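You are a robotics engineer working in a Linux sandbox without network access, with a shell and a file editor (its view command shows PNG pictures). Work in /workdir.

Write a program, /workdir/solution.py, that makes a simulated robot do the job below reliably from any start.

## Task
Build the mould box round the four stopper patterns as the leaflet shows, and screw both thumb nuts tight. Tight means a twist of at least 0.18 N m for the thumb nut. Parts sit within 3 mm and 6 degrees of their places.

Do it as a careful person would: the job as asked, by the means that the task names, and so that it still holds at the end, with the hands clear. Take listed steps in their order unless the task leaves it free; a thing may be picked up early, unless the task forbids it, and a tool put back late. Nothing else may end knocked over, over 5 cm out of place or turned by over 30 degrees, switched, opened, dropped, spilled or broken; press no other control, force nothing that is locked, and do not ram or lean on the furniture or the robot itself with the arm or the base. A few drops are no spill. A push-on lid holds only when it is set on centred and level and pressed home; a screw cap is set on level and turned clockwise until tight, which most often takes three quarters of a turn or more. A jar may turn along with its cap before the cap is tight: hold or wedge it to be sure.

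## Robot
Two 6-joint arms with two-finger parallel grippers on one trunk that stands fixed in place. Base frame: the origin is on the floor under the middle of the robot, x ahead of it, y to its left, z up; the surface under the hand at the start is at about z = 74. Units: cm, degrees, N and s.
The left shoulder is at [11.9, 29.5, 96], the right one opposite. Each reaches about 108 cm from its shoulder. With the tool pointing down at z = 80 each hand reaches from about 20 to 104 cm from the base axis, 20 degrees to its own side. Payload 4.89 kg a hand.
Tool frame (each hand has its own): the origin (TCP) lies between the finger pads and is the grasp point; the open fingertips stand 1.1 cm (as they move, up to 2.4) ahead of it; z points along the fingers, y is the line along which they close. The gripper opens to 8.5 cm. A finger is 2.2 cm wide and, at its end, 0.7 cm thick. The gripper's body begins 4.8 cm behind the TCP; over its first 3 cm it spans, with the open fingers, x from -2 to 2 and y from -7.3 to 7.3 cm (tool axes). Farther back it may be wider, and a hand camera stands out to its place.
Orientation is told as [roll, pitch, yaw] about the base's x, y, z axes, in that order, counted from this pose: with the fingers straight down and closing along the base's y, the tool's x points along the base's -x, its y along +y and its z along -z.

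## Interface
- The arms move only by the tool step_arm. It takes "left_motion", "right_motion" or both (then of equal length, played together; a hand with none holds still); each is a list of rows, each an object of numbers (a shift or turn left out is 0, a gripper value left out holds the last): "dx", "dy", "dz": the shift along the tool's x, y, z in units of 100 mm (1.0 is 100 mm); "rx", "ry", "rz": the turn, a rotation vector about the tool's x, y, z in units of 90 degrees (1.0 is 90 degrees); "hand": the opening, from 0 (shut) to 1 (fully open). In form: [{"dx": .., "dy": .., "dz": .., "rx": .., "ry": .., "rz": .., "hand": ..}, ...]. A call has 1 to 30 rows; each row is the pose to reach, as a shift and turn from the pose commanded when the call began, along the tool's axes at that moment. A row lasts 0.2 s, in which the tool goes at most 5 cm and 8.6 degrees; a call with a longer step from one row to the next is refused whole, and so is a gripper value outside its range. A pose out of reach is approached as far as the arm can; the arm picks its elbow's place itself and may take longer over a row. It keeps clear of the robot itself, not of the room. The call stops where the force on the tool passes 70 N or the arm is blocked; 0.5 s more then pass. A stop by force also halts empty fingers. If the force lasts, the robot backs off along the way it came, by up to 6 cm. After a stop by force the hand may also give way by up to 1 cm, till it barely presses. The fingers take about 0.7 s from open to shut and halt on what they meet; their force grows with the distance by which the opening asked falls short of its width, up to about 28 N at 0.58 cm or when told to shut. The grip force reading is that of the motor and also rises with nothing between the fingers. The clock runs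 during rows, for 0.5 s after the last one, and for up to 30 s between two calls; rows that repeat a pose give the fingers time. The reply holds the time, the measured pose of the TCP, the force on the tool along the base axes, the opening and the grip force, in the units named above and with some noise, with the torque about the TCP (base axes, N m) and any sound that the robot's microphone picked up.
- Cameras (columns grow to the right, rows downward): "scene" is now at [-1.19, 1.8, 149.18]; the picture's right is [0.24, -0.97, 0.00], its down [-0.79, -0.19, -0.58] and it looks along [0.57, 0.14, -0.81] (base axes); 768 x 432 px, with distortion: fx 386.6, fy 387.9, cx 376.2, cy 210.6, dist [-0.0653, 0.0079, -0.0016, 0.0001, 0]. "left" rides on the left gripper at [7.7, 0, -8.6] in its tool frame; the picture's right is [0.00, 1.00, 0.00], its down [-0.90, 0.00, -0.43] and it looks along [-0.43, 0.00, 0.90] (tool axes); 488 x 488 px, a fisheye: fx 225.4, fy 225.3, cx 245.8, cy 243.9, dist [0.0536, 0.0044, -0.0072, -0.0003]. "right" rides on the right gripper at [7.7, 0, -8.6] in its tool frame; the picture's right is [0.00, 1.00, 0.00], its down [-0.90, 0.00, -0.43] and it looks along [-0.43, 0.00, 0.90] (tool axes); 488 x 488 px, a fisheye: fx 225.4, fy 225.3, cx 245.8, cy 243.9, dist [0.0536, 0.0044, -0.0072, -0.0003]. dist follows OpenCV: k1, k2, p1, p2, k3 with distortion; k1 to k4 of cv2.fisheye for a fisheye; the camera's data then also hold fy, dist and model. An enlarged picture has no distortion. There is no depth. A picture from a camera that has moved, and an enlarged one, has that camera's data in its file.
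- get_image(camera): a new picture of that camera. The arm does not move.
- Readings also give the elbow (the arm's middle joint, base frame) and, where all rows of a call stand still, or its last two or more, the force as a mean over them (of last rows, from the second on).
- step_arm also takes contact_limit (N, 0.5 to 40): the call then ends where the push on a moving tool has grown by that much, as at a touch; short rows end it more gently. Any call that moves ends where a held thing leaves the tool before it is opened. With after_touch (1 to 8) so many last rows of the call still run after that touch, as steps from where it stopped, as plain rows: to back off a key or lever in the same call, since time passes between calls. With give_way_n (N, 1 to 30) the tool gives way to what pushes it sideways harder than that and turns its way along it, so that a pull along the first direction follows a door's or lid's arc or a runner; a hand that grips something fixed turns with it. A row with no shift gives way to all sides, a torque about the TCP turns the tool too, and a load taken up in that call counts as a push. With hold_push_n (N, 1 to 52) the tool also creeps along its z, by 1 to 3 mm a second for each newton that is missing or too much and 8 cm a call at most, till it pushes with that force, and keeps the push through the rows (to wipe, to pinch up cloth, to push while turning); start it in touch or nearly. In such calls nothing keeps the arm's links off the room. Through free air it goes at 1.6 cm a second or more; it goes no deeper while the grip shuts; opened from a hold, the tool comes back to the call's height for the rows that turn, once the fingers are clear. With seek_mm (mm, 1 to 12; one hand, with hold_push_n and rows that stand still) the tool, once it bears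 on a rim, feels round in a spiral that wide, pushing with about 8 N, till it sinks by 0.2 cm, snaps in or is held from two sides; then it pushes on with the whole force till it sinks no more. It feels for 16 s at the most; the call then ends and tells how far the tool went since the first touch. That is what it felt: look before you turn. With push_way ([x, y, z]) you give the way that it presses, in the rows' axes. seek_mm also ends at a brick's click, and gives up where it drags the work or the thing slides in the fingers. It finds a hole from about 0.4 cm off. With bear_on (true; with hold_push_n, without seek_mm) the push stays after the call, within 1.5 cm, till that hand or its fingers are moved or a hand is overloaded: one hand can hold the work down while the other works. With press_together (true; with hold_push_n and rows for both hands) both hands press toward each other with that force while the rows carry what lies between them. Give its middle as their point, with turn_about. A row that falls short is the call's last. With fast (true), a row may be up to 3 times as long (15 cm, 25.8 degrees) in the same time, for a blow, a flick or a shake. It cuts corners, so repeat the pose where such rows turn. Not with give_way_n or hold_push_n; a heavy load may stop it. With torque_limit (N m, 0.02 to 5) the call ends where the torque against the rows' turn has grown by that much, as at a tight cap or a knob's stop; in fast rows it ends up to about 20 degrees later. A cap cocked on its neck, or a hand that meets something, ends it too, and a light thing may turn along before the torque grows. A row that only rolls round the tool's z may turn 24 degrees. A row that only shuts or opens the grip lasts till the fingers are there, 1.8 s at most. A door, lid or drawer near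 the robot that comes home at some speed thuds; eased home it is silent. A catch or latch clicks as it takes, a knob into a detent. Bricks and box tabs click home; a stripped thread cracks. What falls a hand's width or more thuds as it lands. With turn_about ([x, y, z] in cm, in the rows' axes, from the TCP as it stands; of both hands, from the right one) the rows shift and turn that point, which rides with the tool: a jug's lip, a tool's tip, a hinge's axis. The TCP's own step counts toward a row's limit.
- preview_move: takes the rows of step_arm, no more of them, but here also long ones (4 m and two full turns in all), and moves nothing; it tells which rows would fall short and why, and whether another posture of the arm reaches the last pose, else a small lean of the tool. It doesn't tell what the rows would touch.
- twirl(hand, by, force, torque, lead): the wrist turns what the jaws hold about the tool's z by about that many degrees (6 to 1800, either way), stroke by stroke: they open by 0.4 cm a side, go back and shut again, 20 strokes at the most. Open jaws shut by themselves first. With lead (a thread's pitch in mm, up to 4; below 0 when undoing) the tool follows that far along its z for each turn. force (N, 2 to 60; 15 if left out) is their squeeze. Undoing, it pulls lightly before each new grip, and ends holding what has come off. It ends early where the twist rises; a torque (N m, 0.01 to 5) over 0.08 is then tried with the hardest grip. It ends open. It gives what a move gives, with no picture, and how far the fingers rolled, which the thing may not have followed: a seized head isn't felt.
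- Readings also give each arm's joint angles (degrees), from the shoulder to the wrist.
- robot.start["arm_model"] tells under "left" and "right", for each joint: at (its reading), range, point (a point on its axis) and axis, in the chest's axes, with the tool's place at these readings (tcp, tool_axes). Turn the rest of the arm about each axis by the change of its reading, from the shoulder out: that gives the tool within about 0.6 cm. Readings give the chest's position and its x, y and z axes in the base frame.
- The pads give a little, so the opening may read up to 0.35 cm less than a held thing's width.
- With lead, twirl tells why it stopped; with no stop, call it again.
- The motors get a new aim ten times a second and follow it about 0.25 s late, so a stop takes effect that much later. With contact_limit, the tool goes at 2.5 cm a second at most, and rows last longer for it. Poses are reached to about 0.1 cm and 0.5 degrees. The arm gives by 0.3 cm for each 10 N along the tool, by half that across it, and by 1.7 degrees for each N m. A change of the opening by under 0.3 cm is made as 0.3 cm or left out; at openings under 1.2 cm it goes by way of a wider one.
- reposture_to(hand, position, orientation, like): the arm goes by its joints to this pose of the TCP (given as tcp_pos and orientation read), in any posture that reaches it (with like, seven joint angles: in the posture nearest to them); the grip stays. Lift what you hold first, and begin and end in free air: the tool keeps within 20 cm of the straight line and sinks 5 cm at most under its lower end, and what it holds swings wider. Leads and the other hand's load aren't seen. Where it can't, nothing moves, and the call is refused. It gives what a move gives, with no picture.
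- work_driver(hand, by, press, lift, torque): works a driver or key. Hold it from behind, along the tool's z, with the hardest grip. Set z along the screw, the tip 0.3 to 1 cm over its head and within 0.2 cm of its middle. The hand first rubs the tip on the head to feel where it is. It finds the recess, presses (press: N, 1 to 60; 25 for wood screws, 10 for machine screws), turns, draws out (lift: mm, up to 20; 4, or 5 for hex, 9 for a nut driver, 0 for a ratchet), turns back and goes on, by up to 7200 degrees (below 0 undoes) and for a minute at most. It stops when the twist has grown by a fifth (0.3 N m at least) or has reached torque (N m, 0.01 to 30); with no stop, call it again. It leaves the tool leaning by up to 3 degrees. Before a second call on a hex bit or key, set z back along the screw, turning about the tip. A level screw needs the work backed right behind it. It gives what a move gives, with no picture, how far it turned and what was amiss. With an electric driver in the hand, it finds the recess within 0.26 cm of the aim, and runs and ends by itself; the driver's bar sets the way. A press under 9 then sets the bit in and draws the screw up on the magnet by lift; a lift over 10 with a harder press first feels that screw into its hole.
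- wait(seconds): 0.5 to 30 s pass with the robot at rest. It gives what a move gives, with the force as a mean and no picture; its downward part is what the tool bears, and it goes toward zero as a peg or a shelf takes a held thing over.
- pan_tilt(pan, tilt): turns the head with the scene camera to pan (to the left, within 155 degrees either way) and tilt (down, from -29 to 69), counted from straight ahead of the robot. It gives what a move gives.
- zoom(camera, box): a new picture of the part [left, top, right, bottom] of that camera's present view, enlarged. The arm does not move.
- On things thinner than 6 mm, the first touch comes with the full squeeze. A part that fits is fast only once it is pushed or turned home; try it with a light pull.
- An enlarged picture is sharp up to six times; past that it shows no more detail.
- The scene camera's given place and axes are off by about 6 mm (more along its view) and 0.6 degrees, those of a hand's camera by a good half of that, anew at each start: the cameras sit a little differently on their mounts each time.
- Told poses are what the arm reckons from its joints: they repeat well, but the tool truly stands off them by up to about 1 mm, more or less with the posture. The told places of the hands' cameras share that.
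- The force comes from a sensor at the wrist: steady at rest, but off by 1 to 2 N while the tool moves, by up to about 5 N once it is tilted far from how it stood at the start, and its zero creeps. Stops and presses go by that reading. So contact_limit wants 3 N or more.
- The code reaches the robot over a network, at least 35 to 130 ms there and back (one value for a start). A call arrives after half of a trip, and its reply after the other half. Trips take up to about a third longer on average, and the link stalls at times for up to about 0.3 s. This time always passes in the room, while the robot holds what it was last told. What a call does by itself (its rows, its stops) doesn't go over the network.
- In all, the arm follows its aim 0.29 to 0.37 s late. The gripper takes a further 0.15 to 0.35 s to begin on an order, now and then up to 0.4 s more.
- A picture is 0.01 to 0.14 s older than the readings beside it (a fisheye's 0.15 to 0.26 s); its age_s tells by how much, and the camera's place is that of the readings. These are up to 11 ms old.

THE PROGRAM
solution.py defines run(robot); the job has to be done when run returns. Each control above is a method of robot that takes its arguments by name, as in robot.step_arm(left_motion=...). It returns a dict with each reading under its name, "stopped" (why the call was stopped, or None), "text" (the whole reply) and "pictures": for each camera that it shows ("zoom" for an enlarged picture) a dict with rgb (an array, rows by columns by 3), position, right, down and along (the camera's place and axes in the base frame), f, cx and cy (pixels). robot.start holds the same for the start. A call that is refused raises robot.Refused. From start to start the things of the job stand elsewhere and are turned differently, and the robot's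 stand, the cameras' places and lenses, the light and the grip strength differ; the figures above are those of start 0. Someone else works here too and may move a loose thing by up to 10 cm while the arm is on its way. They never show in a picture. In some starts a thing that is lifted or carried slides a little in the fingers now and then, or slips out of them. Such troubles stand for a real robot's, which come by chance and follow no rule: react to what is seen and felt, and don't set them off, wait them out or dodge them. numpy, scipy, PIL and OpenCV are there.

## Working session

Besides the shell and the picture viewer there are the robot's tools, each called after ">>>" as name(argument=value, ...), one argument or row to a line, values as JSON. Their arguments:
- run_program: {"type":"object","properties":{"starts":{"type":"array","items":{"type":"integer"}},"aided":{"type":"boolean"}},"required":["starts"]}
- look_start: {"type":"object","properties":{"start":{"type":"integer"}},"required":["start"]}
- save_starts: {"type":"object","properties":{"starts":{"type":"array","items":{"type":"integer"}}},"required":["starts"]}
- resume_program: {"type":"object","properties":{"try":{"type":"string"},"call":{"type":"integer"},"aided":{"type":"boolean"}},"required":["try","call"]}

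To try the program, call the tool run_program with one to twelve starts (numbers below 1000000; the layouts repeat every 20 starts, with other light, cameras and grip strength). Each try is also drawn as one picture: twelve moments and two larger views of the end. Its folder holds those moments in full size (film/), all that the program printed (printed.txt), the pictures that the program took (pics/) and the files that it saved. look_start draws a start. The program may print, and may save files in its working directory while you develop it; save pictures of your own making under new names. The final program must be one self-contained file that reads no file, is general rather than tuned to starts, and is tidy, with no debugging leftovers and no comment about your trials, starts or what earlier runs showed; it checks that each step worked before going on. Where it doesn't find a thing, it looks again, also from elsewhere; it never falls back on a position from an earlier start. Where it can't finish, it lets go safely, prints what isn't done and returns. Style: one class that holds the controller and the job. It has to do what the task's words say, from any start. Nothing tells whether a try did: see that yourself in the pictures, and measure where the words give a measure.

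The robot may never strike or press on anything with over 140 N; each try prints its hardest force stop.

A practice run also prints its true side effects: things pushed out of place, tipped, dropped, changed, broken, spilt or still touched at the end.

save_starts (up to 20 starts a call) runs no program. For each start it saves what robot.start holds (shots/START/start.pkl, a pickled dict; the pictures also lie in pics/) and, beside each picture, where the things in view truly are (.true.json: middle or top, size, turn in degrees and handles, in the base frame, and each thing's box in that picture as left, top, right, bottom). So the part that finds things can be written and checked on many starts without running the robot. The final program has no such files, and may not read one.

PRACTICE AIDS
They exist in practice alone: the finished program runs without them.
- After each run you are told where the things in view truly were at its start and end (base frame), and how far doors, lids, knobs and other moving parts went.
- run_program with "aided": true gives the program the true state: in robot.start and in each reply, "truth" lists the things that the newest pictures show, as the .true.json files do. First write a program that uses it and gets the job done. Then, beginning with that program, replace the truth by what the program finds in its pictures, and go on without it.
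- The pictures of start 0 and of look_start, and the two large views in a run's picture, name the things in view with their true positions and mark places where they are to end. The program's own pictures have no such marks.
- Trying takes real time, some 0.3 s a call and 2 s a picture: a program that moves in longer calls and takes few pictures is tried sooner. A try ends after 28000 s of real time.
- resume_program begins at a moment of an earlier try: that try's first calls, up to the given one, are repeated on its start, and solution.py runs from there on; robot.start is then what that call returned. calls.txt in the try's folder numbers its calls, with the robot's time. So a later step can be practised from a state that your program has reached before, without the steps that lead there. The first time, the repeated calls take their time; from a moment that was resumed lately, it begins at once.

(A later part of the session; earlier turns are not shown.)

```bash
cd /workdir && sed -n 1,420p src/b_job.py
```

```text
# ---------------------------------------------------------------------- the job

SURVEY_LANES = {"left": (54, 34, 14), "right": (-42, -23, -4)}
SURVEY_STOPS = ((44, 0), (61, 0), (77, 0), (80, 20))    # x and lean
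SURVEY_Z = 108.0
CLEAR_Z = TABLE + 11.5      # over every loose thing
ROW_UNITS = np.array([10, 10, 10, 90, 90, 90])
PLAY = np.array([0.1, 0.1, 0.1, 0.35, 0.35, 0.35])
PITCH = 1.0                 # mm, of the studs' thread
RUN_DOWN = 1850             # how far a started nut turns till it is just short of the bar
SNUG, FIRM, TIGHT = 0.06, 0.21, 0.26    # N m
MOVES_PER_STEP, REPEATS = 36, 5         # how long a step is tried, and how often through the same trouble
LIKELY, SURE = 0.5, 0.7                 # scores of a fallen part, seen from afar and from near
PLUMB = grasp_of(0)
NO_PLAN = SimpleNamespace(grasp=PLUMB, room=-1, cost=1000)


class MouldBuilder:
    """The controller of the two arms, and the job that it does with them.

    One arm works at a time while the other is parked. A step that goes wrong raises
    RuntimeError, or LookupError where a thing is not where it was seen last."""

    def __init__(self, robot):
        self.robot, self.now = robot, robot.start
        self.side = "right"
        self.lens = {side: robot.start["pictures"][side] for side in SIDES}
        self.bias = {side: np.zeros(3) for side in SIDES}
        self.aim = {side: self.tool(side) for side in SIDES}
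        self.correction = {side: np.zeros(6) for side in SIDES}
        self.tone = {side: np.array([0.19, -0.18, 4.5]) for side in SIDES}
        self.plate = self.height = self.cells = self.held = None
        self.work = None        # the part that the hand has gone for, till it is seen in its seat or set down
        self.steps, self.seats, self.parts, self.stands, self.failed_grips = [], [], [], [], []
        self.tight, self.aside = False, 4

    # ------------------------------------------------------------------ moving

    def tool(self, side=None):
        side = side or self.side
        axes = Rotation.from_euler("xyz", self.now[f"{side}_orientation"], degrees=True).as_matrix()
        return pose(self.now[f"{side}_tcp_pos"] + self.bias[side], axes @ TOOL_DOWN)

    def opening(self):
        return self.now[f"{self.side}_gripper_width"]

    def take(self, reply, aim=None):
        """Takes in a reply. Rows count from the commanded pose, which the arm is within its play of."""
        start, self.now = self.tool()[:3, 3], reply
        if aim is None or reply["stopped"]:
            self.aim[self.side] = self.tool()
        else:
            miss = step_of(inverse(aim) @ self.tool())
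            self.aim[self.side] = rigid(aim @ nudge(miss - 0.7 * np.clip(miss, -PLAY, PLAY)))
        if self.held:
            way = self.tool()[:3, 3] - start
            self.work.trail = start + way * max(0.5, 1 - 6 / (np.linalg.norm(way) + 1e-6))
            if self.opening() < max(self.held.width - 0.7, 0.2) or "left the tool" in (reply["stopped"] or ""):
                self.held = None
                raise LookupError(f"the {self.work.kind.name} slipped out of the fingers")
        return reply["stopped"]

    def step(self, shifts, opening=None, **options):
        """One call of step_arm, with a row for each shift of the commanded pose."""
        rows = [dict(zip(("dx", "dy", "dz", "rx", "ry", "rz"), (step_of(shift) / ROW_UNITS).tolist()))
                for shift in shifts]
        if opening is not None:
            rows[0]["hand"] = float(np.clip(opening / WIDE_OPEN, 0, 1))
        reply = self.robot.step_arm(**{f"{self.side}_motion": rows}, **options)
        dev.step(self, reply, len(rows), options, self.aim[self.side] @ shifts[-1])  # DEV
        return self.take(reply, None if "hold_push_n" in options else self.aim[self.side] @ shifts[-1])

    def follow(self, path, opening=None, rest=0, **options):
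        """Takes the tool through the poses and rests at the last. Tells why it stopped short, if so."""
        path = list(path) + [path[-1]] * rest
        while path:
            aim = self.aim[self.side]
            path[:1] = between(self.side, aim, path[0], stride=4.9)
            shifts = list(takewhile(lambda shift: np.linalg.norm(turn_vector(shift)) < 165,
                                    (inverse(aim) @ tool for tool in path[:30])))
            stopped = self.step(shifts, opening, **options)
            if stopped:
                return stopped
            if np.linalg.norm((self.tool() - path[len(shifts) - 1])[:3, 3]) > 1.5:
                return "it fell short"
            del path[:len(shifts)]
        return None

    def move(self, goal, stride=4.0, **options):
        path = between(self.side, self.aim[self.side], goal, stride)
        return self.follow([pulled_in(self.side, tool) for tool in path], **options)

    def lift(self, height, stride=0.6, **options):
        return self.move(drawn_back(self.aim[self.side], height), stride, **options)

    def press(self, force, rows=6, **options):
        """Pushes straight down with a force."""
        self.step([pose()] * rows, hold_push_n=force, push_way=(-self.tool()[2, :3]).tolist(), **options)

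    def set_opening(self, opening):
        self.step([pose()], opening)

    def built(self):
        return [(STUDS, self.plate)] + [(seat.kind, self.plate @ seat.pose) for seat in self.seats if seat.filled]

    def loose(self, but=None):
        return [(part.kind, part.pose) for part in self.parts if part is not but]

    def known(self, but=None):
        """The kinds and poses of all the things that have been measured."""
        return self.loose(but) + self.built() + [(PLATE, self.plate), (PINS, self.plate)] + self.stands

    def relief(self, but=None):
        return relief(self.height, solids_of(self.known(but)))

    def held_solids(self):
        return placed(self.held.kind, self.tool() @ self.held.grip) if self.held else []

    def hand_and_load(self, opening):
        """Points all over the hand and what it holds, in the tool frame."""
        load = placed(self.held.kind, self.held.grip) if self.held else []
        return np.vstack([hand_points(round(opening + 0.3))] + [edge_points(solid) for solid in load])

    def travel(self, goal, opening=None):
        """Goes up, across and down to a pose by the lowest way that keeps off everything."""
        if self.height is None:
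            path = route(self.side, self.aim[self.side], goal, SURVEY_Z, 0)
        else:
            path = best_route(self.relief(), self.side, self.aim[self.side], goal,
                              self.hand_and_load(max(self.opening(), opening or 0)))
        if opening is not None and self.tool()[2, 3] < CLEAR_Z + 2:
            rise = sum(gap(tool, path[0]) < 0.1 for tool in path)
            stopped = self.follow(path[:rise]) or self.follow(path[rise - 1:], opening, rest=3)
        else:
            stopped = self.follow(path, opening, rest=3)
        if stopped:
            raise RuntimeError(f"the {self.side} arm was stopped on its way: {stopped}")

    def park(self):
        self.travel(hand_pose((42, 62 * SIDES[self.side], SURVEY_Z), 0))

    def take_turn(self, side):
        if self.side != side:
            self.park()
        self.side = side

    # ------------------------------------------------------------------ looking

    def look(self, point, radius):
        """An enlarged view from the working hand of what lies within radius of a point."""
        lens = self.lens[self.side]
        x, y, z = carry(inverse(self.tool() @ MOUNT), point)
        angle = np.arctan2(np.hypot(x, y), z)
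        middle = (lens["cx"], lens["cy"]) + lens["f"] * angle * np.array([x, y]) / max(np.hypot(x, y), 1e-6)
        half = int(np.clip(lens["f"] * np.arctan2(radius, np.linalg.norm([x, y, z])), 41, 125))
        left, top = (int(np.clip(place, half + 40, len(lens["rgb"]) - half - 40)) - half for place in middle)
        box = [left, top, left + 2 * half, top + 2 * half]
        picture = self.robot.zoom(camera=self.side, box=box)["pictures"]["zoom"]
        tone = table_tone(picture["rgb"])
        if tone is not None:
            self.tone[self.side] = tone
        view = make_view(picture, self.tone[self.side], self.opening(), self.correction[self.side])
        drift = 0.15 * np.clip((view.tool - self.tool())[:3, 3], -0.2, 0.2)
        self.bias[self.side] += drift
        self.aim[self.side] = pose(drift) @ self.aim[self.side]
        dev.picture(self, view, picture)  # DEV
        return view

    def scan(self):
        """Views of the whole table, each arm's of its own half. Every other scan is taken from a little aside."""
        views, self.aside = {side: [] for side in SIDES}, 0 if self.aside else 4
        for side in SIDES:
            self.take_turn(side)
            self.travel(hand_pose((SURVEY_STOPS[0][0], SURVEY_LANES[side][0], SURVEY_Z), 0), WIDE_OPEN)
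            for lane, y in enumerate(np.add(SURVEY_LANES[side], self.aside * SIDES[side])):
                for x, lean in SURVEY_STOPS[::-1] if lane % 2 else SURVEY_STOPS:
                    if self.move(hand_pose((x - self.aside, y, SURVEY_Z), 0, lean), rest=1) is None:
                        views[side].append(self.look((x + 3 + 0.8 * lean, y, TABLE), 30))
        return views

    def views_round(self, point, radius):
        """Views of a place from four sides. For the two farther ones the hand turns its camera outward."""
        if not self.held and point[1] * SIDES[self.side] < -12:
            self.take_turn(other_side(self.side))
        views, near, far = [], np.clip(point[0] - 2, 39, 70), np.clip(point[0] + 6, 48, 79)
        for i, j in QUARTERS:
            tool = (hand_pose((far, point[1] + 2 * j, TABLE + 27), -110 * j) if i > 0 else
                    hand_pose((near, point[1] + 9 * j, TABLE + 27), 0, np.clip(1.5 * (point[0] - near), 0, 30)))
            self.travel(tool, None if self.held else WIDE_OPEN)
            views.append(hide(self.look(point, radius), self.held_solids()))
        return views

    def survey(self):
        """Finds the plate, the loose parts and all else that stands on the table."""
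        views = self.scan()
        everything = views["left"] + views["right"]
        found = candidates(everything, PLATE, 4)
        scores = [ring_colours(everything, frame).max(0).min() for frame in found]
        if max(scores, default=0) < 0.2:
            raise LookupError("the base plate was not found")
        self.plate = found[int(np.argmax(scores))]
        for side in reversed(SIDES):
            self.calibrate(side)
            for view in views[side]:
                view.sight = inverse(view.told @ nudge(self.correction[side]))
        self.steps = leaflet(read_rings(everything, self.plate))
        self.seats = sum(self.steps, [])
        rack, walls = find_rack(everything, placed(PLATE, self.plate))
        wanted = Counter(seat.kind.name for seat in self.seats)
        self.parts = walls + find_parts(everything, wanted, solids_of([(PLATE, self.plate)] + rack))
        self.stands = rack + [(STAND, part.pose) for part in self.parts if part.kind is BAR]
        self.height = carve(everything, solids_of(self.known()))
        self.cells = search_cells(everything, solids_of(self.known()), self.height)
        dev.survey(self)  # DEV

    def calibrate(self, side):
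        """Finds how the hand's camera sits, from views of the plate at several turns and places."""
        self.take_turn(side)
        middle, groups = carry(self.plate, (0, 0, DECK)), []
        heading = np.degrees(np.arctan2(middle[1] - 42 * SIDES[side], middle[0] - 6)) + 12 * SIDES[side]
        for shift, turns in (((0, 11, 31), [0]), ((0, 0, 31), (-120, 0, 120)), ((0, 0, 14), (120, 0, -120)),
                             ((0, -11, 31), [0])):
            groups.append([])
            for angle in turns:
                if self.move(hand_pose(middle + turn((0, 0, heading)) @ shift, heading + angle), rest=3) is None:
                    groups[-1].append(hide(self.look(middle, 15), placed(STUDS, self.plate)))
        correction, plate, support = calibrate(groups, self.plate)
        dev.log("calibrated", side, correction, plate[:2, 3], yaw_of(plate), support)  # DEV
        if support < 0.75:
            raise LookupError("the base plate could not be measured")
        self.correction[side], self.plate = correction, plate

    def measure(self, part):
        """Measures a loose part from where the hand is. Tells whether it is about where it was thought to be."""
        kind, before = part.kind, part.pose
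        view = self.look(middle_of(kind, before), max(6.5, kind.size + 2))
        others = solids_of(self.built() + self.loose() * (not kind.flat))
        frame = remeasure(hide_nearer(view, others, middle_of(kind, before)), kind, before)
        if frame is None:
            raise LookupError(f"the {kind.name} is not where it was")
        part.pose = frame
        return (np.linalg.norm(middle_of(kind, before) - middle_of(kind, frame)) < 0.7
                and np.linalg.norm(turn_vector(inverse(before) @ frame)) < 8)

    def measure_plate(self, seat):
        """Measures the plate from over a seat. Tells whether it is about where it was, and else looks for it.

        Where the box hides the plate, it keeps its pose."""
        middle = carry(self.plate, (0.6 * seat.pose[0, 3], 0.6 * seat.pose[1, 3], DECK))
        view = hide(self.look(middle, 14), solids_of(self.built()) + self.held_solids())
        level = upright(*self.plate[:2, 3], TABLE, yaw_of(self.plate))
        if len(trace(view, PLATE, level)[0]) < 25:
            return True
        frame, support = fit([view], PLATE, level, (0.5, 0.5, 0.1, 0, 0, 2), search=0.5)
        dev.fit(self, "plate", view, PLATE, self.plate, frame, 0, support)  # DEV
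        self.plate = frame if support > 0.48 else self.find_plate_again()
        return support > 0.48

    def find_plate_again(self):
        """The plate's pose, from views round where it was."""
        views, fits, near = self.views_round(self.plate[:3, 3], 24), [], footprint([circle(13, 0, *self.plate[:2, 3])])
        for guess in [self.plate] + best_places(covered_map(views, TABLE + DECK), PLATE, 2, near):
            frame = guess @ upright(0, 0, 0, 180 * (abs(wrap(yaw_of(guess) - yaw_of(self.plate))) > 90))
            for search in (1.5, 0.8, 0.4):
                built = [carry(frame @ inverse(self.plate), solid) for solid in solids_of(self.built())]
                frame, support = fit([hide(view, built) for view in views], PLATE, frame, (2, 2, 0, 0, 0, 5), search)
            fits.append((support, frame))
        support, frame = max(fits, key=lambda option: option[0])
        dev.log("plate again", frame[:3, 3], yaw_of(frame), np.array([fit[0] for fit in fits]))  # DEV
        if support < 0.55:
            raise LookupError("the base plate was not found again")
        return frame

    def locate(self, views, kind, guesses, least):
        """The poses at which the views show a part with at least some score, the likeliest first."""
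        finds = locate(views, kind, self.cells[kind.colour], self.height, self.known(), guesses)
        dev.located(self, views, kind, finds, guesses, least)  # DEV
        return [find.pose for find in finds if find.score > least]

    def find_again(self, kind, trail=None, guesses=()):
        """Looks for a part round where it was last, or else over the whole table, and tells whether it is found."""
        seats = [seat for seat in self.seats if seat.kind is kind and not seat.filled]
        guesses = [*guesses] + [self.plate @ seat.pose for seat in seats]
        for near in [trail, None][trail is None:]:
            views = sum(self.scan().values(), []) if near is None else self.views_round(near, 20)
            for guess in self.locate(views, kind, guesses, LIKELY)[:3]:
                views = self.views_round(middle_of(kind, guess), kind.size + 3)
                for frame in self.locate(views, kind, [guess], SURE)[:1]:
                    home = [seat for seat in seats if is_home(kind, self.plate @ seat.pose, frame)]
                    if home:
                        home[0].filled = True
                    else:
                        self.parts.append(SimpleNamespace(kind=kind, pose=frame))
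                    return True
        return False

    def look_at_held(self):
        kind = self.held.kind
        if kind.flat and not self.held.edgewise:
            return self.look(carry(self.tool(), (0.55 * kind.half[0], 0, 2)), 0.7 * kind.half[0] + 2)
        return self.look(middle_of(kind, self.tool() @ self.held.grip), max(4.0, kind.size + 0.5))

    def fit_held(self, view, guess, spread, search=0.35):
        """How the held part sits in the tool's frame, and the share of its edges that agree."""
        frame, support = fit_along([view], self.held.kind, view.tool @ guess, spread, search, search=search)
        dev.fit(self, "held", view, self.held.kind, view.tool @ guess, frame, 0, support)  # DEV
        return inverse(view.tool) @ frame, support

    def hold(self, grip, width, askew):
        """Notes that the part in work is between the fingers."""
        self.held = SimpleNamespace(kind=self.work.kind, grip=grip, width=width, askew=askew,
                                    edgewise=abs(grip[1, 1]) < 0.7)
        self.note_grip()

    def note_grip(self):
        """Measures the part between the fingers. Unless it is askew, it stands where its height is known."""
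        held, view = self.held, self.look_at_held()
        spread = (0.2, 0.2, 0.1, 1.5, 1.5, 0.5) if held.askew else (0.2, 0.2, 0.003, 0.3, 0.1, 0.5)
        grip, support = self.fit_held(view, held.grip, spread)
        if support > 0.5:
            held.grip = grip
        seen, _ = self.fit_held(view, held.grip, slide_spread(held.kind))
        off = step_of(inverse(held.grip) @ seen)
        held.seen = seen if np.linalg.norm(off[:3]) < 0.25 and np.linalg.norm(off[3:]) < 3 else held.grip

    def check_grip(self):
        """Follows up a slide of the held part in the fingers."""
        held, view, spread = self.held, self.look_at_held(), slide_spread(self.held.kind)
        _, still = fit([view], held.kind, view.tool @ held.seen, spread / 60, search=0.35)
        seen, support = self.fit_held(view, held.seen, spread)
        if support < 0.5:
            seen, support = max((seen, support), self.fit_held(view, held.seen, 3 * spread, search=1.0),
                                key=lambda option: option[1])
        if support > max(0.5, still + 0.2):
            dev.log("SLIDE", step_of(inverse(held.seen) @ seen), still, support)  # DEV
            held.askew |= tilt_of(inverse(held.seen) @ seen) > 2.5
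            held.grip, held.seen = seen @ inverse(held.seen) @ held.grip, seen

    def inspect(self, seat):
        """Tells whether the part sits in its seat. In doubt it looks from two more sides, and at the plate too."""
        self.lift(max(CLEAR_Z + 4 - self.tool()[2, 3], 4), stride=2, rest=3)
        kind, over, views = seat.kind, self.aim[self.side], []
        for aside, play in ((0, 0.06), (6, 0.2), (-6, 0.2)):
            if aside:
                self.travel(over @ pose((0, aside, 0)))
                self.measure_plate(seat)
            frame = self.plate @ seat.pose
            views.append(self.look(middle_of(kind, frame), max(5.0, kind.size + 2)))
            seen, support = fit(views, kind, frame, (play, play, 0.4, 2, 2, 2 * bool(kind.fold)))
            dev.fit(self, "seated", views[-1], kind, frame, seen, 0, support)  # DEV
            if support > 0.6 and is_home(kind, frame, seen):
                return True
        return False

    # ------------------------------------------------------------------ planning

    def place_option(self, seat, side, grasp):
        """The cost, the pose on the plate and the pinch with which the arm best seats a part after a grasp.

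        The pose is None where the part has to be laid down again first."""
        kind, options = seat.kind, []
        if grasp.edgewise:
            return (*self.place_option(seat, other_side(side), PLUMB)[:2], edge_pinch(kind))
        direct = grasp.steps == 0 and (seat.roomy or abs(grasp.pitch) + abs(grasp.slant) < 10)
        for angle in seat.turns if direct else ():
            spot = seat.pose @ upright(0, 0, 0, angle)
            pinch = pinch_pose(kind, grasp.slant, grasp.pitch, seat.aside * spot[1, 0])
            tool = self.plate @ spot @ pinch
            if reachable(side, tool) and reachable(side, raised(tool, seat.depth + 4)):
                options.append((strain(side, tool), spot, pinch))
        return min(options, key=lambda option: option[0], default=(6, None, pinch_pose(kind, grasp.slant, grasp.pitch)))

    def effort(self, side, tool):
        """A cost for how the arm stands at a pose and for the failures near it, or None if it is out of reach."""
        if not (reachable(side, tool) and reachable(side, raised(tool, 4))):
            return None
        failures = sum(gap(tool, other) < 2 and min(abs(tool[:3, 1] @ other[:3, 1]), tool[:3, 2] @ other[:3, 2]) > 0.9
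                       for other in self.failed_grips)
        return strain(side, tool) + 0.3 * (side != self.side) + 5 * failures

    def plan(self, seat, part, ranges):
        """The arm and the square grasp of a part that have the most room and take the fewest steps."""
        best, options = NO_PLAN, {}
        for grasp, side in product(grasps(part.kind, part.pose), SIDES):
            if best.cost < grasp.cost:
                break
            key = (side, grasp.edgewise, grasp.slant, round(grasp.pitch))
            cost, spot, pinch = options[key] = options.get(key) or self.place_option(seat, side, grasp)
            _, tool = gripping_pose(part.kind, part.pose, grasp, pinch)
            effort = self.effort(side, tool)
            if effort is not None:
                room = arm_clearance(ranges, side, tool, hand_points(round(grasp.opening, 1)))
                cost += grasp.cost + effort + crowding(room)
                if cost < best.cost:
                    best = SimpleNamespace(seat=seat, part=part, side=side, grasp=grasp, pinch=pinch,
                                           spot=spot, room=room, cost=cost)
        return best

    def plan_roughly(self, seat, part):
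        """The best of the rough grasps of a part, with the pads' room worked out exactly."""
        kind, best = part.kind, NO_PLAN
        bounds = facets(self.known(part), middle_of(kind, part.pose), kind.size + 7)
        ranges = relief(self.height, solids_of(self.known(part) + [(kind, part.pose)]))
        unknown = relief(self.height, [])
        for grasp, pinch in rough_grasps(kind, part.pose):
            if best.cost < grasp.cost:
                break
            _, tool = gripping_pose(kind, part.pose, grasp, pinch)
            pads, upper = (points(round(grasp.opening, 2)) for points in (pad_points, hand_points))
            room = depth_clear(bounds, carry(tool, pads))
            if room < -0.05 or best.cost < grasp.cost + pinching(room):
                continue
            room = min(room, depth_clear(bounds, carry(tool @ pose((0, -grasp.shift, 0)), pad_points(grasp.width))),
                       *(depth_clear(bounds, carry(drawn_back(tool, height), pads)) for height in (1, 2.5, 5)),
                       clearance(unknown, carry(tool, pads)).min() + 0.3)
            for side in SIDES:
                effort = self.effort(side, tool)
                if effort is not None:
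```

```bash
cd /workdir && sed -n 421,840p src/b_job.py
```

```text
                    free = min(room, arm_clearance(ranges, side, tool, upper[upper[:, 2] < -1]))
                    if grasp.cost + effort + pinching(free) < best.cost:
                        best = SimpleNamespace(seat=seat, part=part, side=side, grasp=grasp, pinch=pinch, spot=None,
                                               room=free, cost=grasp.cost + effort + pinching(free))
        return best

    def plan_drag(self, seat, part):
        """The best way to drag a wall that lies face up out onto the open table."""
        kind, best, ranges = part.kind, NO_PLAN, self.relief(part)
        if kind not in WALLS or abs(part.pose[2, 1]) < 0.7:
            return best
        bounds = facets(self.known(part), middle_of(kind, part.pose), 40)
        for way in drag_ways(kind, part.pose, bounds, ranges, relief(self.height, [])):
            for tool, side in product(pressing_poses(kind, part.pose), SIDES):
                path = [pose(share * way) @ tool for share in np.linspace(0, 1, 8)]
                efforts = [self.effort(side, path[0]), self.effort(side, path[-1])]
                if None not in efforts:
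                    room = min(arm_clearance(ranges, side, station, hand_points(2)) for station in path)
                    cost = 4 + max(efforts) + pinching(room - 0.2) + np.linalg.norm(way) / 5
                    if cost < best.cost:
                        best = SimpleNamespace(seat=seat, part=part, side=side, spot=None, room=room, cost=cost,
                                               grasp=grasp_of(2, opening=2, rough=True, way=way),
                                               pinch=inverse(part.pose) @ tool)
        return best

    def choose(self, seats, parts):
        """The plan for the next of some seats. A part that lies on the plate goes first, one hemmed in last."""
        def cheapest(plans):
            return min(plans, key=lambda plan: plan.cost, default=NO_PLAN)

        plate = footprint(placed(PLATE, self.plate))
        parts = [part for part in parts if any(part.kind is seat.kind for seat in seats)]
        parts = [part for part in parts if plate[cells_of(carry(part.pose, part.kind.corners))].any()] or parts
        plans = []
        for seat in seats:
            plans.append(cheapest(self.plan(seat, part, self.relief(part)) for part in parts if part.kind is seat.kind))
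            if plans[-1].room > 0.4 and plans[-1].cost < 12 * plans[-1].grasp.steps + 19:
                return dev.plan(plans[-1])  # DEV
                return plans[-1]
        plan = cheapest(plans)
        if plan.room < 0.25 or plan.cost > 12 * plan.grasp.steps + 22:
            others = [planner(next(seat for seat in seats if seat.kind is part.kind), part)
                      for part in parts for planner in (self.plan_roughly, self.plan_drag)]
            plan = cheapest(others) if cheapest(others).cost < min(plan.cost - 12 * (plan.room > 0), 25) else plan
        if plan is NO_PLAN:
            raise RuntimeError(f"the fingers cannot get at the {parts[0].kind.name}")
        return dev.plan(plan)  # DEV
        return plan

    def free_spot(self):
        """A pose for the held part on the bare table, where there is room for the hand and the next grip is easy."""
        kind, grip, ranges = self.held.kind, self.held.grip, self.relief()
        seat = next(seat for seat in self.seats if seat.kind is kind and not seat.filled)
        points, spots = self.hand_and_load(self.opening() + GAPE), []
        places = [(clearance(ranges, np.array([[x, y, TABLE]]))[0], x, y)
                  for x, y in product(range(38, 76, 3), range(-30, 31, 3)) if np.hypot(x - 6, abs(y) + 42) < 88]
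        for rest, yaw in product(lays(kind, grip), range(0, 360, 30)):
            options = []
            for room, x, y in places:
                frame = on_table(kind, upright(x, y, 0, yaw) @ rest)
                tool = off_table(frame @ inverse(grip), self.opening())
                if room > 3.5 and reachable(self.side, tool):
                    options.append((crowding(arm_clearance(ranges, self.side, tool, points) - 0.5) - min(room, 8) / 2
                                    + strain(self.side, tool) + gap(tool, self.tool()) / 50, frame))
            spots += [(cost + 1.5 * self.plan(seat, SimpleNamespace(kind=kind, pose=frame), ranges).cost, frame)
                      for cost, frame in sorted(options, key=lambda option: option[0])[:3]]
        if not spots:
            raise RuntimeError("there is no room on the table to set the part down")
        return min(spots, key=lambda spot: spot[0])[1]

    # ------------------------------------------------------------------ handling

    def approach(self, plan):
        """Brings the open fingers just over a part, and gives the plan for gripping it as it is found."""
        def over(height):
            _, tool = gripping_pose(kind, part.pose, plan.grasp, plan.pinch)
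            return drawn_back(tool, height - carry(tool, fingertips(plan.grasp.opening))[:, 2].min())

        kind, part = plan.part.kind, plan.part
        self.parts = [other for other in self.parts if other is not part]
        self.work, part.seat = part, None
        for _ in range(4):
            part.trail = middle_of(kind, part.pose)
            self.take_turn(plan.side)
            top = heights(kind, part.pose).max()
            self.travel(raised(over(top + 1), max(CLEAR_Z - top - 1, 1)), plan.grasp.opening)
            if self.measure(part):
                self.lower(over(top + 1), stride=1.0, rest=2)
                if self.measure(part):
                    return plan
            plan = self.choose([plan.seat], [part])
        raise LookupError(f"the {kind.name} did not stay in its place")

    def lower(self, goal, **options):
        """Goes to a pose through what should be free air."""
        if self.move(goal, contact_limit=6, **options):
            self.failed_grips.append(goal)
            self.lift(2)
            raise RuntimeError(f"the {self.side} hand met something")

    def feel_ground(self, tool, grasp):
        """Takes the open fingers to a pose, or so far that their tips end at the ground as they close.

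        They have to press on it lightly to get hold of a wall's edges."""
        touched = self.move(tool @ pose((0, 0, 0.9 if grasp.edgewise else 0.7)), stride=0.08, contact_limit=4)
        if touched or grasp.edgewise:
            play = -0.18 if grasp.edgewise else 0.04
            tool = self.tool() @ pose((0, 0, tip_reach(self.opening()) - tip_reach(grasp.width) - play))
        self.move(tool, stride=0.2, rest=2)

    def drag(self, plan):
        """Puts the fingertips on a wall from just over it, and drags it along the table."""
        _, tool = gripping_pose(plan.part.kind, plan.part.pose, plan.grasp, plan.pinch)
        self.failed_grips.append(tool)
        self.lower(raised(tool, 0.6), stride=0.5)
        if self.move(raised(tool, -0.8), stride=0.1, contact_limit=4):
            self.press(6, rows=4)
            for share in (0.4, 0.4, 0.35):
                shift = self.aim[self.side][:3, :3].T @ plan.grasp.way * share
                if self.step([pose(shift * row / 24) for row in range(1, 25)], hold_push_n=6):
                    break
        self.work.trail = self.tool()[:3, 3]
        self.lift(3)

    def fetch(self, plan):
        """Picks up a part from just over it."""
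        kind, grasp = plan.part.kind, plan.grasp
        frame, tool = gripping_pose(kind, plan.part.pose, grasp, plan.pinch)
        shallow = grasp.edgewise or grasp.rough
        if np.linalg.norm((self.tool() - tool)[:3, 3]) > 2.5:
            self.lower(drawn_back(tool, 1.0), stride=0.5)
        self.lower(drawn_back(tool, 0.3 * shallow), stride=0.3, rest=2)
        if shallow:
            self.feel_ground(tool, grasp)
        self.set_opening(max(grasp.width - 1, 0) * shallow)
        if abs(self.opening() - grasp.width) > 0.25 + 0.15 * grasp.rough:
            self.failed_grips.append(tool)
            self.release()
            raise LookupError(f"the fingers missed the {kind.name}")
        grip = inverse(plan.pinch)
        grip[[0, 2], 3] = (inverse(self.tool()) @ frame)[[0, 2], 3]
        self.hold(grip, grasp.width, askew=tilt_of(frame) > 1 or grasp.rough)
        if self.lift(3, contact_limit=20):
            self.release()
            raise RuntimeError(f"the {kind.name} is stuck")
        dev.lifted(self)  # DEV

    def release(self):
        """Opens the fingers a little and draws them off."""
        self.held = None
        self.set_opening(self.opening() + 0.8)
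        self.lift(3)

    def hand_over(self):
        """Passes a flat part that is held by its edges to the other hand, which takes it by its faces."""
        kind, giver, taker = self.held.kind, self.side, other_side(self.side)
        tool, pinch = meeting(kind, giver, taker, self.held.grip)
        self.travel(tool)
        self.check_grip()
        held, frame = self.held, self.tool() @ self.held.grip
        self.side, self.held = taker, None
        try:
            self.travel(frame @ pinch @ pose((0, 0, -9)), kind.width + GAPE + 0.4)
            self.move(frame @ pinch @ pose((0, 0, -3)), stride=1.0, rest=1, contact_limit=6)
            if not self.move(frame @ pinch, stride=0.3, rest=2, contact_limit=5):
                self.set_opening(0)
            if abs(self.opening() - kind.width) > 0.2:
                self.move(frame @ pinch @ pose((0, 0, -9)), stride=1.0, opening=kind.width + GAPE)
                raise RuntimeError(f"the {taker} hand missed the {kind.name}")
        except RuntimeError:
            self.take_turn(giver)
            self.held = held
            raise
        self.side = giver
        self.set_opening(kind.height + GAPE)
        self.move(self.aim[giver] @ pose((0, 0, -9)), stride=1.0)
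        self.take_turn(taker)
        side_up = turned(kind, (180 * (pinch[2, 2] > 0), 0, 0))
        self.hold(inverse(pinch) @ side_up, kind.width, askew=True)

    def touch_down(self):
        """Lowers the held part onto a free spot of the table. A flat part is pressed till it stands square."""
        kind, frame = self.held.kind, self.free_spot()
        self.travel(raised(frame, CLEAR_Z - TABLE) @ inverse(self.held.grip))
        self.check_grip()
        tool = off_table(frame @ inverse(self.held.grip), self.opening())
        if not self.move(raised(tool, 0.8), stride=1.0, contact_limit=6):
            self.move(raised(tool, -0.8), stride=0.08, contact_limit=4)
        if kind.flat and not self.held.edgewise:
            self.press(15, rows=10)
            now = self.tool() @ self.held.grip
            frame = upright(*middle_of(kind, now)[:2], TABLE, yaw_of(now))
            self.held.grip, self.held.askew = inverse(self.tool()) @ frame, False
            self.press(2)
            self.note_grip()
        return on_table(kind, pose((self.tool() @ self.held.grip)[:3, 3], frame[:3, :3]))

    def set_down(self):
        """Leaves the held part on the table. One that would not go into its seat is looked at afresh."""
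        part = self.work
        part.pose = self.touch_down()
        self.release()
        if part.seat:
            self.find_again(part.kind, middle_of(part.kind, part.pose), [part.pose])
        else:
            self.parts.append(part)

    def deliver(self, seat, spot):
        """Takes the held part to its seat and puts it in, from a new look each time that it does not go."""
        def goal():
            return self.plate @ spot @ inverse(self.held.grip)

        def ready():
            if not self.measure_plate(seat):
                return False
            self.check_grip()
            return not (self.held.askew and seat.kind in WALLS)

        for _ in range(4):
            if self.held.askew and seat.kind in WALLS:
                self.touch_down()
            self.travel(raised(goal(), CLEAR_Z + 0.5 - TABLE - spot[2, 3]))
            if not ready():
                continue
            self.move(raised(goal(), self.tool()[2, 3] - goal()[2, 3]))
            self.lower(raised(goal(), seat.depth + 0.8), stride=1.0, rest=3)
            if not ready():
                continue
            self.work.seat = seat
            if seat.kind in WALLS:
                done = self.slide_in(seat, spot)
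            else:
                self.move(raised(goal(), seat.depth + 0.5), stride=0.15, rest=1, contact_limit=6)
                done = self.screw_on(seat, goal()) if seat.kind is NUT else self.insert(seat, goal())
            if done:
                return
            self.lift(goal()[2, 3] + seat.depth + 1.5 - self.tool()[2, 3], stride=0.3, contact_limit=20)
            self.held.askew = True
        raise RuntimeError(f"the {seat.kind.name} did not go home")

    def short_of(self, goal):
        return self.tool()[2, 3] - goal[2, 3]

    def insert(self, seat, goal):
        """Lowers the held part onto its pin or into its hole, feeling for it if need be. Tells whether it is home."""
        if not self.move(raised(goal, max(seat.depth - 0.6, 0.3)), stride=0.1, contact_limit=5):
            self.move(raised(goal, -0.6), stride=0.1, contact_limit=6)
        dev.log("touch: left", self.short_of(goal), "of", seat.depth)  # DEV
        force = 8 if seat.kind is DOME else 12
        if self.short_of(goal) > 0.35:
            self.press(force, rows=5, seek_mm=3)
            dev.log("sought: left", self.short_of(goal))  # DEV
        self.press(force)
        dev.log("pressed: left", self.short_of(goal), "off", (inverse(goal) @ self.tool())[:3, 3])  # DEV
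        if self.short_of(goal) > 0.35 or gap(self.tool(), goal) > 0.5:
            return False
        self.release()
        return True

    def slide_in(self, seat, spot):
        """Threads the held wall into its slots and slides it down. Tells whether it is home."""
        stations = [self.plate @ spot @ frame @ inverse(self.held.grip) for frame in threading(seat.kind, seat.depth)]
        goal, path = self.plate @ spot @ inverse(self.held.grip), []
        for start, end in zip([self.aim[self.side]] + stations, stations):
            path += between(self.side, start, end, stride=0.14) + [end] * 2
        if not self.follow(path, contact_limit=8) and not self.move(raised(goal, 0.5), stride=0.3, contact_limit=8):
            self.move(raised(goal, -0.6), stride=0.1, contact_limit=8)
        dev.log("touch: left", self.short_of(goal), "of", seat.depth)  # DEV
        if self.short_of(goal) < 0.8:
            self.press(14)
            dev.log("pressed: left", self.short_of(goal), "off", (inverse(goal) @ self.tool())[:3, 3])  # DEV
        if self.short_of(goal) > 0.35:
            return False
        self.release()
        return True

    def twirl(self, by, torque):
        """Turns the nut between the fingers by an angle. Tells whether it held firm before that."""
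        while by > 45:
            reply = self.robot.twirl(hand=self.side, by=min(by, 1800), force=15, torque=torque, lead=PITCH)
            dev.step(self, reply, 0, "twirl %d %.2f" % (by, torque), self.tool())  # DEV
            if self.take(reply):
                slipped_at = re.search(r"about ([\d.]+) N m", reply["stopped"])
                return float(slipped_at[1]) >= FIRM if slipped_at else "twist" in reply["stopped"]
            by -= max(float(reply["fingers rolled"]), 200)
        return False

    def screw_on(self, seat, goal):
        """Starts the held nut on its stud and runs it down close to the bar. Tells whether it caught."""
        self.move(raised(goal, seat.depth - 0.8), stride=0.08, contact_limit=4)
        dev.log("touch: left", self.short_of(goal), "of", seat.depth)  # DEV
        if self.short_of(goal) > seat.depth - 0.05:
            self.press(8, rows=5, seek_mm=2)
        self.step([nudge((0, 0, 0, 0, 0, angle)) for angle in range(10, 121, 10)], hold_push_n=4)
        dev.log("turned: left", self.short_of(goal))  # DEV
        if self.short_of(goal) > seat.depth - 0.1:
            return False
        self.held = None
        self.twirl(RUN_DOWN, SNUG)
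        dev.log("twirled: left", self.short_of(goal))  # DEV
        self.lift(3)
        return True

    def reach_nut(self, seat):
        """Puts the open fingers of the handier arm round a nut on its stud."""
        def tool():
            return raised(self.plate @ spot @ pinch_pose(NUT, 0), 0.1)

        options = {side: self.place_option(seat, side, PLUMB) for side in SIDES}
        self.take_turn(min(SIDES, key=lambda side: options[side][0] + 1.0 * (side != self.side)))
        spot = options[self.side][1]
        if spot is None:
            raise RuntimeError("a thumb nut is out of reach")
        for _ in range(3):
            self.travel(raised(tool(), 3), NUT.width + GAPE)
            if self.measure_plate(seat):
                self.move(raised(tool(), 2), stride=0.5, rest=1)
                self.lower(tool(), stride=0.3, rest=2)
                return
        raise LookupError("the base plate did not stay in its place")

    def tighten(self, seats):
        """Tightens the nuts by turns till neither gives any more."""
        held_firm, trouble = 0, "they kept turning"
        for seat in seats[::-1] * 4:
            try:
                self.reach_nut(seat)
                held_firm = held_firm + 1 if self.twirl(1800, TIGHT) else 0
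                self.lift(3)
                self.inspect(seat)  # DEV
            except (RuntimeError, LookupError) as error:
                held_firm, trouble = 0, error
            if held_firm >= 3:
                self.tight = True
                return
        raise RuntimeError(f"the thumb nuts did not come tight: {trouble}")

    def install(self, seats):
        """Takes a part for one of the seats, and puts it in if the grip allows."""
        dev.log("=====", seats[0].kind.name, seats[0].pose[:2, 3])  # DEV
        plan = self.approach(self.choose(seats, self.parts))
        if plan.grasp.way is not None:
            self.drag(plan)
            return
        self.fetch(plan)
        if plan.grasp.edgewise:
            self.hand_over()
        if plan.spot is not None:
            self.deliver(plan.seat, plan.spot)

    def wind_up(self):
        """Sets the part in work down if it is still held, or else sees it in its seat or finds where it has got to."""
        part = self.work
        if self.held:
            self.set_down()
        elif part.seat and self.inspect(part.seat):
            part.seat.filled = True
        else:
            self.find_again(part.kind, part.trail, [part.pose])
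        self.work = None

    def fill(self, seats):
        """Fills the seats of one step, starting over with a part whenever something goes wrong."""
        troubles = Counter()
        for _ in range(MOVES_PER_STEP):
            empty = [seat for seat in seats if not seat.filled]
            if not empty:
                return
            try:
                if self.work:
                    self.wind_up()
                elif any(part.kind is seat.kind for part, seat in product(self.parts, empty)):
                    self.install(empty)
                elif not self.find_again(empty[0].kind):
                    raise LookupError(f"no {empty[0].kind.name} was found")
            except (RuntimeError, LookupError) as trouble:
                dev.log("TROUBLE", repr(trouble))  # DEV
                troubles[str(trouble)] += 1
                if troubles[str(trouble)] == REPEATS:
                    raise
        raise RuntimeError("too much went wrong in one step")

    def finish(self):
        """Lets go of what is still held, takes the hand clear and tells what is not done."""
        try:
            if self.held:
                self.touch_down()
                self.release()
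            self.park()
        except (RuntimeError, LookupError, self.robot.Refused) as trouble:
            print(f"Could not clear away: {trouble}")
        missing = Counter(seat.kind.name for seat in self.seats if not seat.filled)
        if not self.seats:
            print("Not done: nothing has been built.")
        elif missing or not self.tight:
            print("Not done:", ", ".join([f"{count} x {name}" for name, count in missing.items()]
                                         + ["tightening the thumb nuts"] * (not self.tight)))
        else:
            print("The mould box is built and both thumb nuts are tight.")

    def run(self):
        try:
            try:
                self.survey()
            except LookupError:
                self.survey()
            for seats in self.steps:
                self.fill(seats)
                if seats[0].kind is NUT:
                    dev.log("===== tighten")  # DEV
                    self.tighten(seats)
        except (RuntimeError, LookupError, self.robot.Refused) as trouble:
            print(f"Stopped: {trouble}")
        self.finish()


def run(robot):
    dev.run(MouldBuilder, robot)  # DEV
    return  # DEV
    MouldBuilder(robot).run()
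```

```bash
cd /workdir && cat dev/t53.py && python dev/t53.py 2>&1 | tail -30; grep -h "seated" runs/019_*/log.txt | grep dome | head -5; cat dev/x_flip.py; cat src/dev.py
```

```text
import re,glob,collections,numpy as np
rows=collections.defaultdict(list); n=collections.Counter(); sought=collections.Counter(); fails=collections.Counter()
for p in sorted(glob.glob('runs/01[2-9]_*/log.txt')):
    if '017_' in p or '018_' in p: continue
    L=[l for l in open(p) if not l.startswith('   ')]; kind=None
    for i,l in enumerate(L):
        if l.startswith('plan '): kind=re.match(r'plan (.+?) (left|right)',l)[1]
        m=re.match(r'pressed: left (\S+) off (\[.*\])',l)
        if m:
            left=float(m[1]); off=np.hypot(*eval(m[2])[:2]); n[kind]+=1; s=L[i-1].startswith('sought'); sought[kind]+=s
            if left>.35: fails[kind]+=1; continue
            nxt=next((x for x in L[i+1:] if x.startswith(('=====','located','END','TROUBLE'))),'')
            ok=nxt.startswith(('=====','END'))
            if off>.25 or not ok: print(p[5:-8],kind,'left',left,'off %.2f'%off,'sought' if s else '','ok' if ok else 'NOT '+nxt[:60].strip())
print({k:(n[k],sought[k],fails[k]) for k in n})
013_start6 clamp bar left -1.07 off 0.09 sought NOT located clamp bar [367, 368, 369, 370] none
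013_start6 clamp bar left -1.09 off 0.37 sought NOT located clamp bar [409, 410, 411, 412] [54.92,17.63,81.24] t
013_start6 clamp bar left -1.08 off 0.54 sought NOT located clamp bar [427, 428, 429, 430] [54.92,17.63,81.18] t
013_start6 clamp bar left -1.18 off 0.47 sought NOT located clamp bar [445, 446, 447, 448] [54.95,17.61,81.21] t
013_start6 clamp bar left -1.07 off 0.83 sought NOT located clamp bar [463, 464, 465, 466] [54.93,17.66,81.2] ti
013_start6 clamp bar left -1.08 off 0.29 sought NOT located clamp bar [481, 482, 483, 484] [54.96,17.65,81.22] t
013_start6 clamp bar left -1.1 off 0.41 sought NOT located clamp bar [499, 500, 501, 502] none
013_start6 clamp bar left -1.17 off 0.28 sought NOT located clamp bar [541, 542, 543, 544] [54.93,17.69,81.21] t
013_start6 clamp bar left -1.06 off 0.14 sought NOT located clamp bar [559, 560, 561, 562] [54.94,17.66,81.2] ti
013_start6 clamp bar left -1.1 off 0.18 sought NOT located clamp bar [577, 578, 579, 580] [54.95,17.68,81.22] t
013_start6 clamp bar left -1.04 off 0.05  NOT located clamp bar [595, 596, 597, 598] [54.93,17.66,81.23] t
013_start7 clamp bar left -1.2 off 0.24 sought NOT located clamp bar [247, 248, 249, 250] none
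013_start7 funnel left -1.16 off 0.07  NOT located funnel [404, 405, 406, 407] [65.15,-52.33,75.44] til
014_start0 corner post left -0.05 off 0.39 sought ok
014_start0 funnel left -0.09 off 0.25 sought ok
014_start1 corner post left 0.0 off 0.27 sought ok
014_start17 ball pattern left 0.04 off 0.06  NOT located ball pattern [92, 93, 94, 95] [67.14,24.62,77.91] ti
016_start40 corner post left 0.01 off 0.31 sought ok
016_start44 locating dome left -0.07 off 0.04  NOT located locating dome [193, 194, 195, 196, 197, 198, 199, 20
016_start46 funnel left 0.18 off 0.10  NOT located funnel [297, 298, 299, 300] [53.96,17.6,84.24] tilt
016_start46 funnel left -0.07 off 0.33 sought ok
016_start50 locating dome left 0.33 off 0.99 sought NOT located locating dome [173, 174, 175, 176] [75.83,4.34,76.59
016_start56 locating dome left 0.05 off 0.04  NOT located locating dome [135, 136, 137, 138, 139, 140, 141, 14
016_start59 clamp bar left -0.18 off 0.30 sought ok
016_start59 funnel left -0.13 off 0.45 sought ok
019_start2002 locating dome left -0.05 off 0.64 sought NOT located locating dome [156, 157, 158, 159] [55.31,7.46,76.51
019_start2002 locating dome left -0.01 off 0.57 sought NOT located locating dome [180, 181, 182, 183] [55.53,9.13,77.26
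019_start2002 locating dome left -0.02 off 0.52 sought NOT located locating dome [220, 221, 222, 223] [55.57,9.12,77.23
019_start2002 locating dome left 0.01 off 0.61 sought NOT located locating dome [260, 261, 262, 263] [56.21,8.97,77.27
{'drum pattern': (55, 0, 0), 'pointed pattern': (55, 0, 0), 'faceted pattern': (53, 0, 0), 'ball pattern': (56, 3, 1), 'locating dome': (238, 29, 23), 'corner post': (195, 11, 4), 'long wall': (94, 0, 8), 'short wall': (81, 0, 3), 'clamp bar': (50, 19, 4), 'funnel': (70, 7, 2)}
  fit seated #80 locating dome [47.09,15.98,75.76] yaw -149.50 d [0.03,0.03,-0.02] [-0.23,-0.56,0.] q 0.00 sup 1.00
  fit seated #88 locating dome [50.56,10.22,75.84] yaw -149.60 d [-0.02,0.02,-0.02] [0.13,0.86,-0.] q 0.00 sup 0.93
  fit seated #96 locating dome [55.24,12.93,75.8] yaw -149.54 d [0.03,0.04,-0.02] [-0.25,-0.38,0.] q 0.00 sup 0.98
  fit seated #104 locating dome [51.77,18.77,75.65] yaw -149.47 d [0.04,0.01,-0.16] [-0.42,-0.89,0.] q 0.00 sup 0.97
  fit seated #139 locating dome [70.33,11.84,75.84] yaw 171.36 d [0.01,-0.,0.01] [-0.18,-0.31,0.] q 0.00 sup 0.98


def experiment(b):
    survey=b.survey
    def fake():
        survey()
        d=[p for p in b.parts if p.kind is DOME]
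        for p in d[:2]: p.pose=on_table(DOME,p.pose@turned(DOME,(180,0,0)))
        dev.log('FAKE flip')
    b.survey=fake
    b.run()


import os, pickle, time, traceback
class Dev:
    def __init__(s):
        s.f=None; s.n=0; s.calls=0; s.t0=time.time(); s.pics=[]; s.hook=None
    def fmt(s,a):
        if isinstance(a,np.ndarray): return np.array2string(a,precision=2,suppress_small=True,separator=',',max_line_width=200).replace(' ','')
        if isinstance(a,(float,np.floating)): return '%.2f'%a
        return str(a)
    def log(s,*a):
        if s.f is None: s.f=open('log.txt','w'); os.makedirs('ov',exist_ok=True); os.makedirs('raw',exist_ok=True)
        print(*[s.fmt(x) for x in a],file=s.f,flush=True)
    def step(s,b,r,n,options,aim):
        s.calls+=1; h=b.side; s.truth=r.get('truth',getattr(s,'truth',None))
        head=r['text'].split('time:')[0].strip().replace('\n',' ')
        s.log('   .',s.calls,h[0],'t%.0f'%r['time'],'n%d'%n,{k:v for k,v in options.items() if k!='push_way'} or '' if isinstance(options,dict) else options,np.array(r[h+'_tcp_pos'])+b.bias[h],np.array(r[h+'_orientation']),'e',np.array(r[h+'_tcp_pos'])+b.bias[h]-aim[:3,3],'F',np.array(r[h+'_ft_force']),'M',np.array(r[h+'_moment']),'w',r[h+'_gripper_width'],r[h+'_gripper_force'],'STOP '+str(r['stopped']).replace('the commanded pose is now the measured one','').replace('the force on the tool changed by as much as was asked','touch').split('; the commanded')[0] if r['stopped'] else '',('rolled %s'%r.get('fingers rolled')) if 'twirl' in options else '', *[f'{k}={v}' for k,v in r.items() if 'sound' in k or 'heard' in k])
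    def picture(s,b,view,picture):
        s.calls+=1; s.n+=1; view.n=s.n
        if s.f is None: s.log('start')
        cv2.imwrite('raw/%03d.jpg'%s.n,picture['rgb'][...,::-1],[cv2.IMWRITE_JPEG_QUALITY,96])
        s.pics.append(dict(n=s.n,call=s.calls,side=b.side,pic={k:v for k,v in picture.items() if k!='rgb'},tone=b.tone[b.side],opening=b.opening(),correction=b.correction[b.side]))
    def fit(s,b,tag,view,kind,before,after,quality,support):
        d=inverse(before)@after
        s.log('  fit',tag,'#%d'%view.n,kind.name,after[:3,3],'yaw',yaw_of(after),'d',d[:3,3],turn_vector(d),'q',float(quality),'sup',float(support))
        s.pics[-1].setdefault('fits',[]).append(dict(tag=tag,kind=kind.name,before=before,after=after,free=np.packbits(view.free>0)))
        s.overlay(tag,view,kind,after,quality,support)
    def overlay(s,tag,view,kind,after,quality,support):
        im=(255*(view.rgb/255.)**.75*(.6+.4*view.free[...,None])).astype(np.uint8)
        for u in project(view,carry(after,trace(view,kind,after)[0])):
            if 0<=u[0]<487 and 0<=u[1]<487: im[int(round(u[1])),int(round(u[0]))]=(0,255,255)
        cv2.putText(im,'%d %s %s q%.2f s%.2f'%(view.n,tag,kind.name,quality,support),(4,16),0,.5,(255,255,0))
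        cv2.imwrite('ov/%03d_%s.jpg'%(view.n,tag),im[...,::-1],[cv2.IMWRITE_JPEG_QUALITY,93])
    def survey(s,b):
        s.log('survey plate',b.plate[:2,3],yaw_of(b.plate),' '.join('%s%.2f(%.0f,%.0f)'%(p.kind.name[:3],getattr(p,'quality',0),*p.pose[:2,3]) for p in b.parts))
        im=cv2.applyColorMap(np.clip(b.height*8+(b.height>0)*30,0,255).astype(np.uint8),cv2.COLORMAP_TURBO); im[footprint(solids_of(b.known()))]=255
        cv2.imwrite('ov/%03d_map.png'%s.n,im[::-1,::-1])
    def located(s,b,views,kind,finds,likely,least):
        frame=finds[0].pose if finds and finds[0].score>least else None
        s.log('located',kind.name,[v.n for v in views],*(['none'] if frame is None else [middle_of(kind,frame),'tilt',tilt_of(frame),'yaw',yaw_of(frame)]),'scores',*[float(f.score) for f in finds[:3]])
        s.pics[-1]['search']=dict(kind=kind.name,views=[v.n for v in views],free=[np.packbits(v.free>0) for v in views],frame=frame,low=np.packbits(b.cells[kind.colour]),likely=likely,plate=b.plate,built=solids_of(b.built()),loose=solids_of(b.loose()))
        if finds and len(views)<5:
            for v in views: s.overlay('loc',v,kind,finds[0].pose,0,finds[0].score)
    def plan(s,p):
        g=p.grasp; k=p.part.kind
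        s.log("plan",k.name,p.side,middle_of(k,p.part.pose),"pitch",g.pitch,"slant",g.slant,"edge",g.edgewise,"steps",g.steps,"room",p.room,"cost",p.cost,"direct",p.spot is not None,*(["DRAG",g.way] if g.way is not None else ["ROUGH w",g.width,"open",g.opening,"shift",g.shift,"base",g.cost,"z",(p.part.pose@p.pinch)[:3,2],"y",(p.part.pose@p.pinch)[:3,1]] if g.rough else []))
        return p
    def lifted(s,b):
        if s.hook: s.hook(b)
    def run(s,cls,robot):
        b=cls(robot)
        try: (experiment(b) if 'experiment' in globals() else b.run())
        except Exception as e:
            s.log(traceback.format_exc()); print('EXC',repr(e))
        s.log('END filled',sum(x.filled for x in b.seats),'calls',s.calls,'real',time.time()-s.t0,'sim',b.now['time'])
        pickle.dump(s.pics,open('views.pkl','wb'))
dev=Dev()
```

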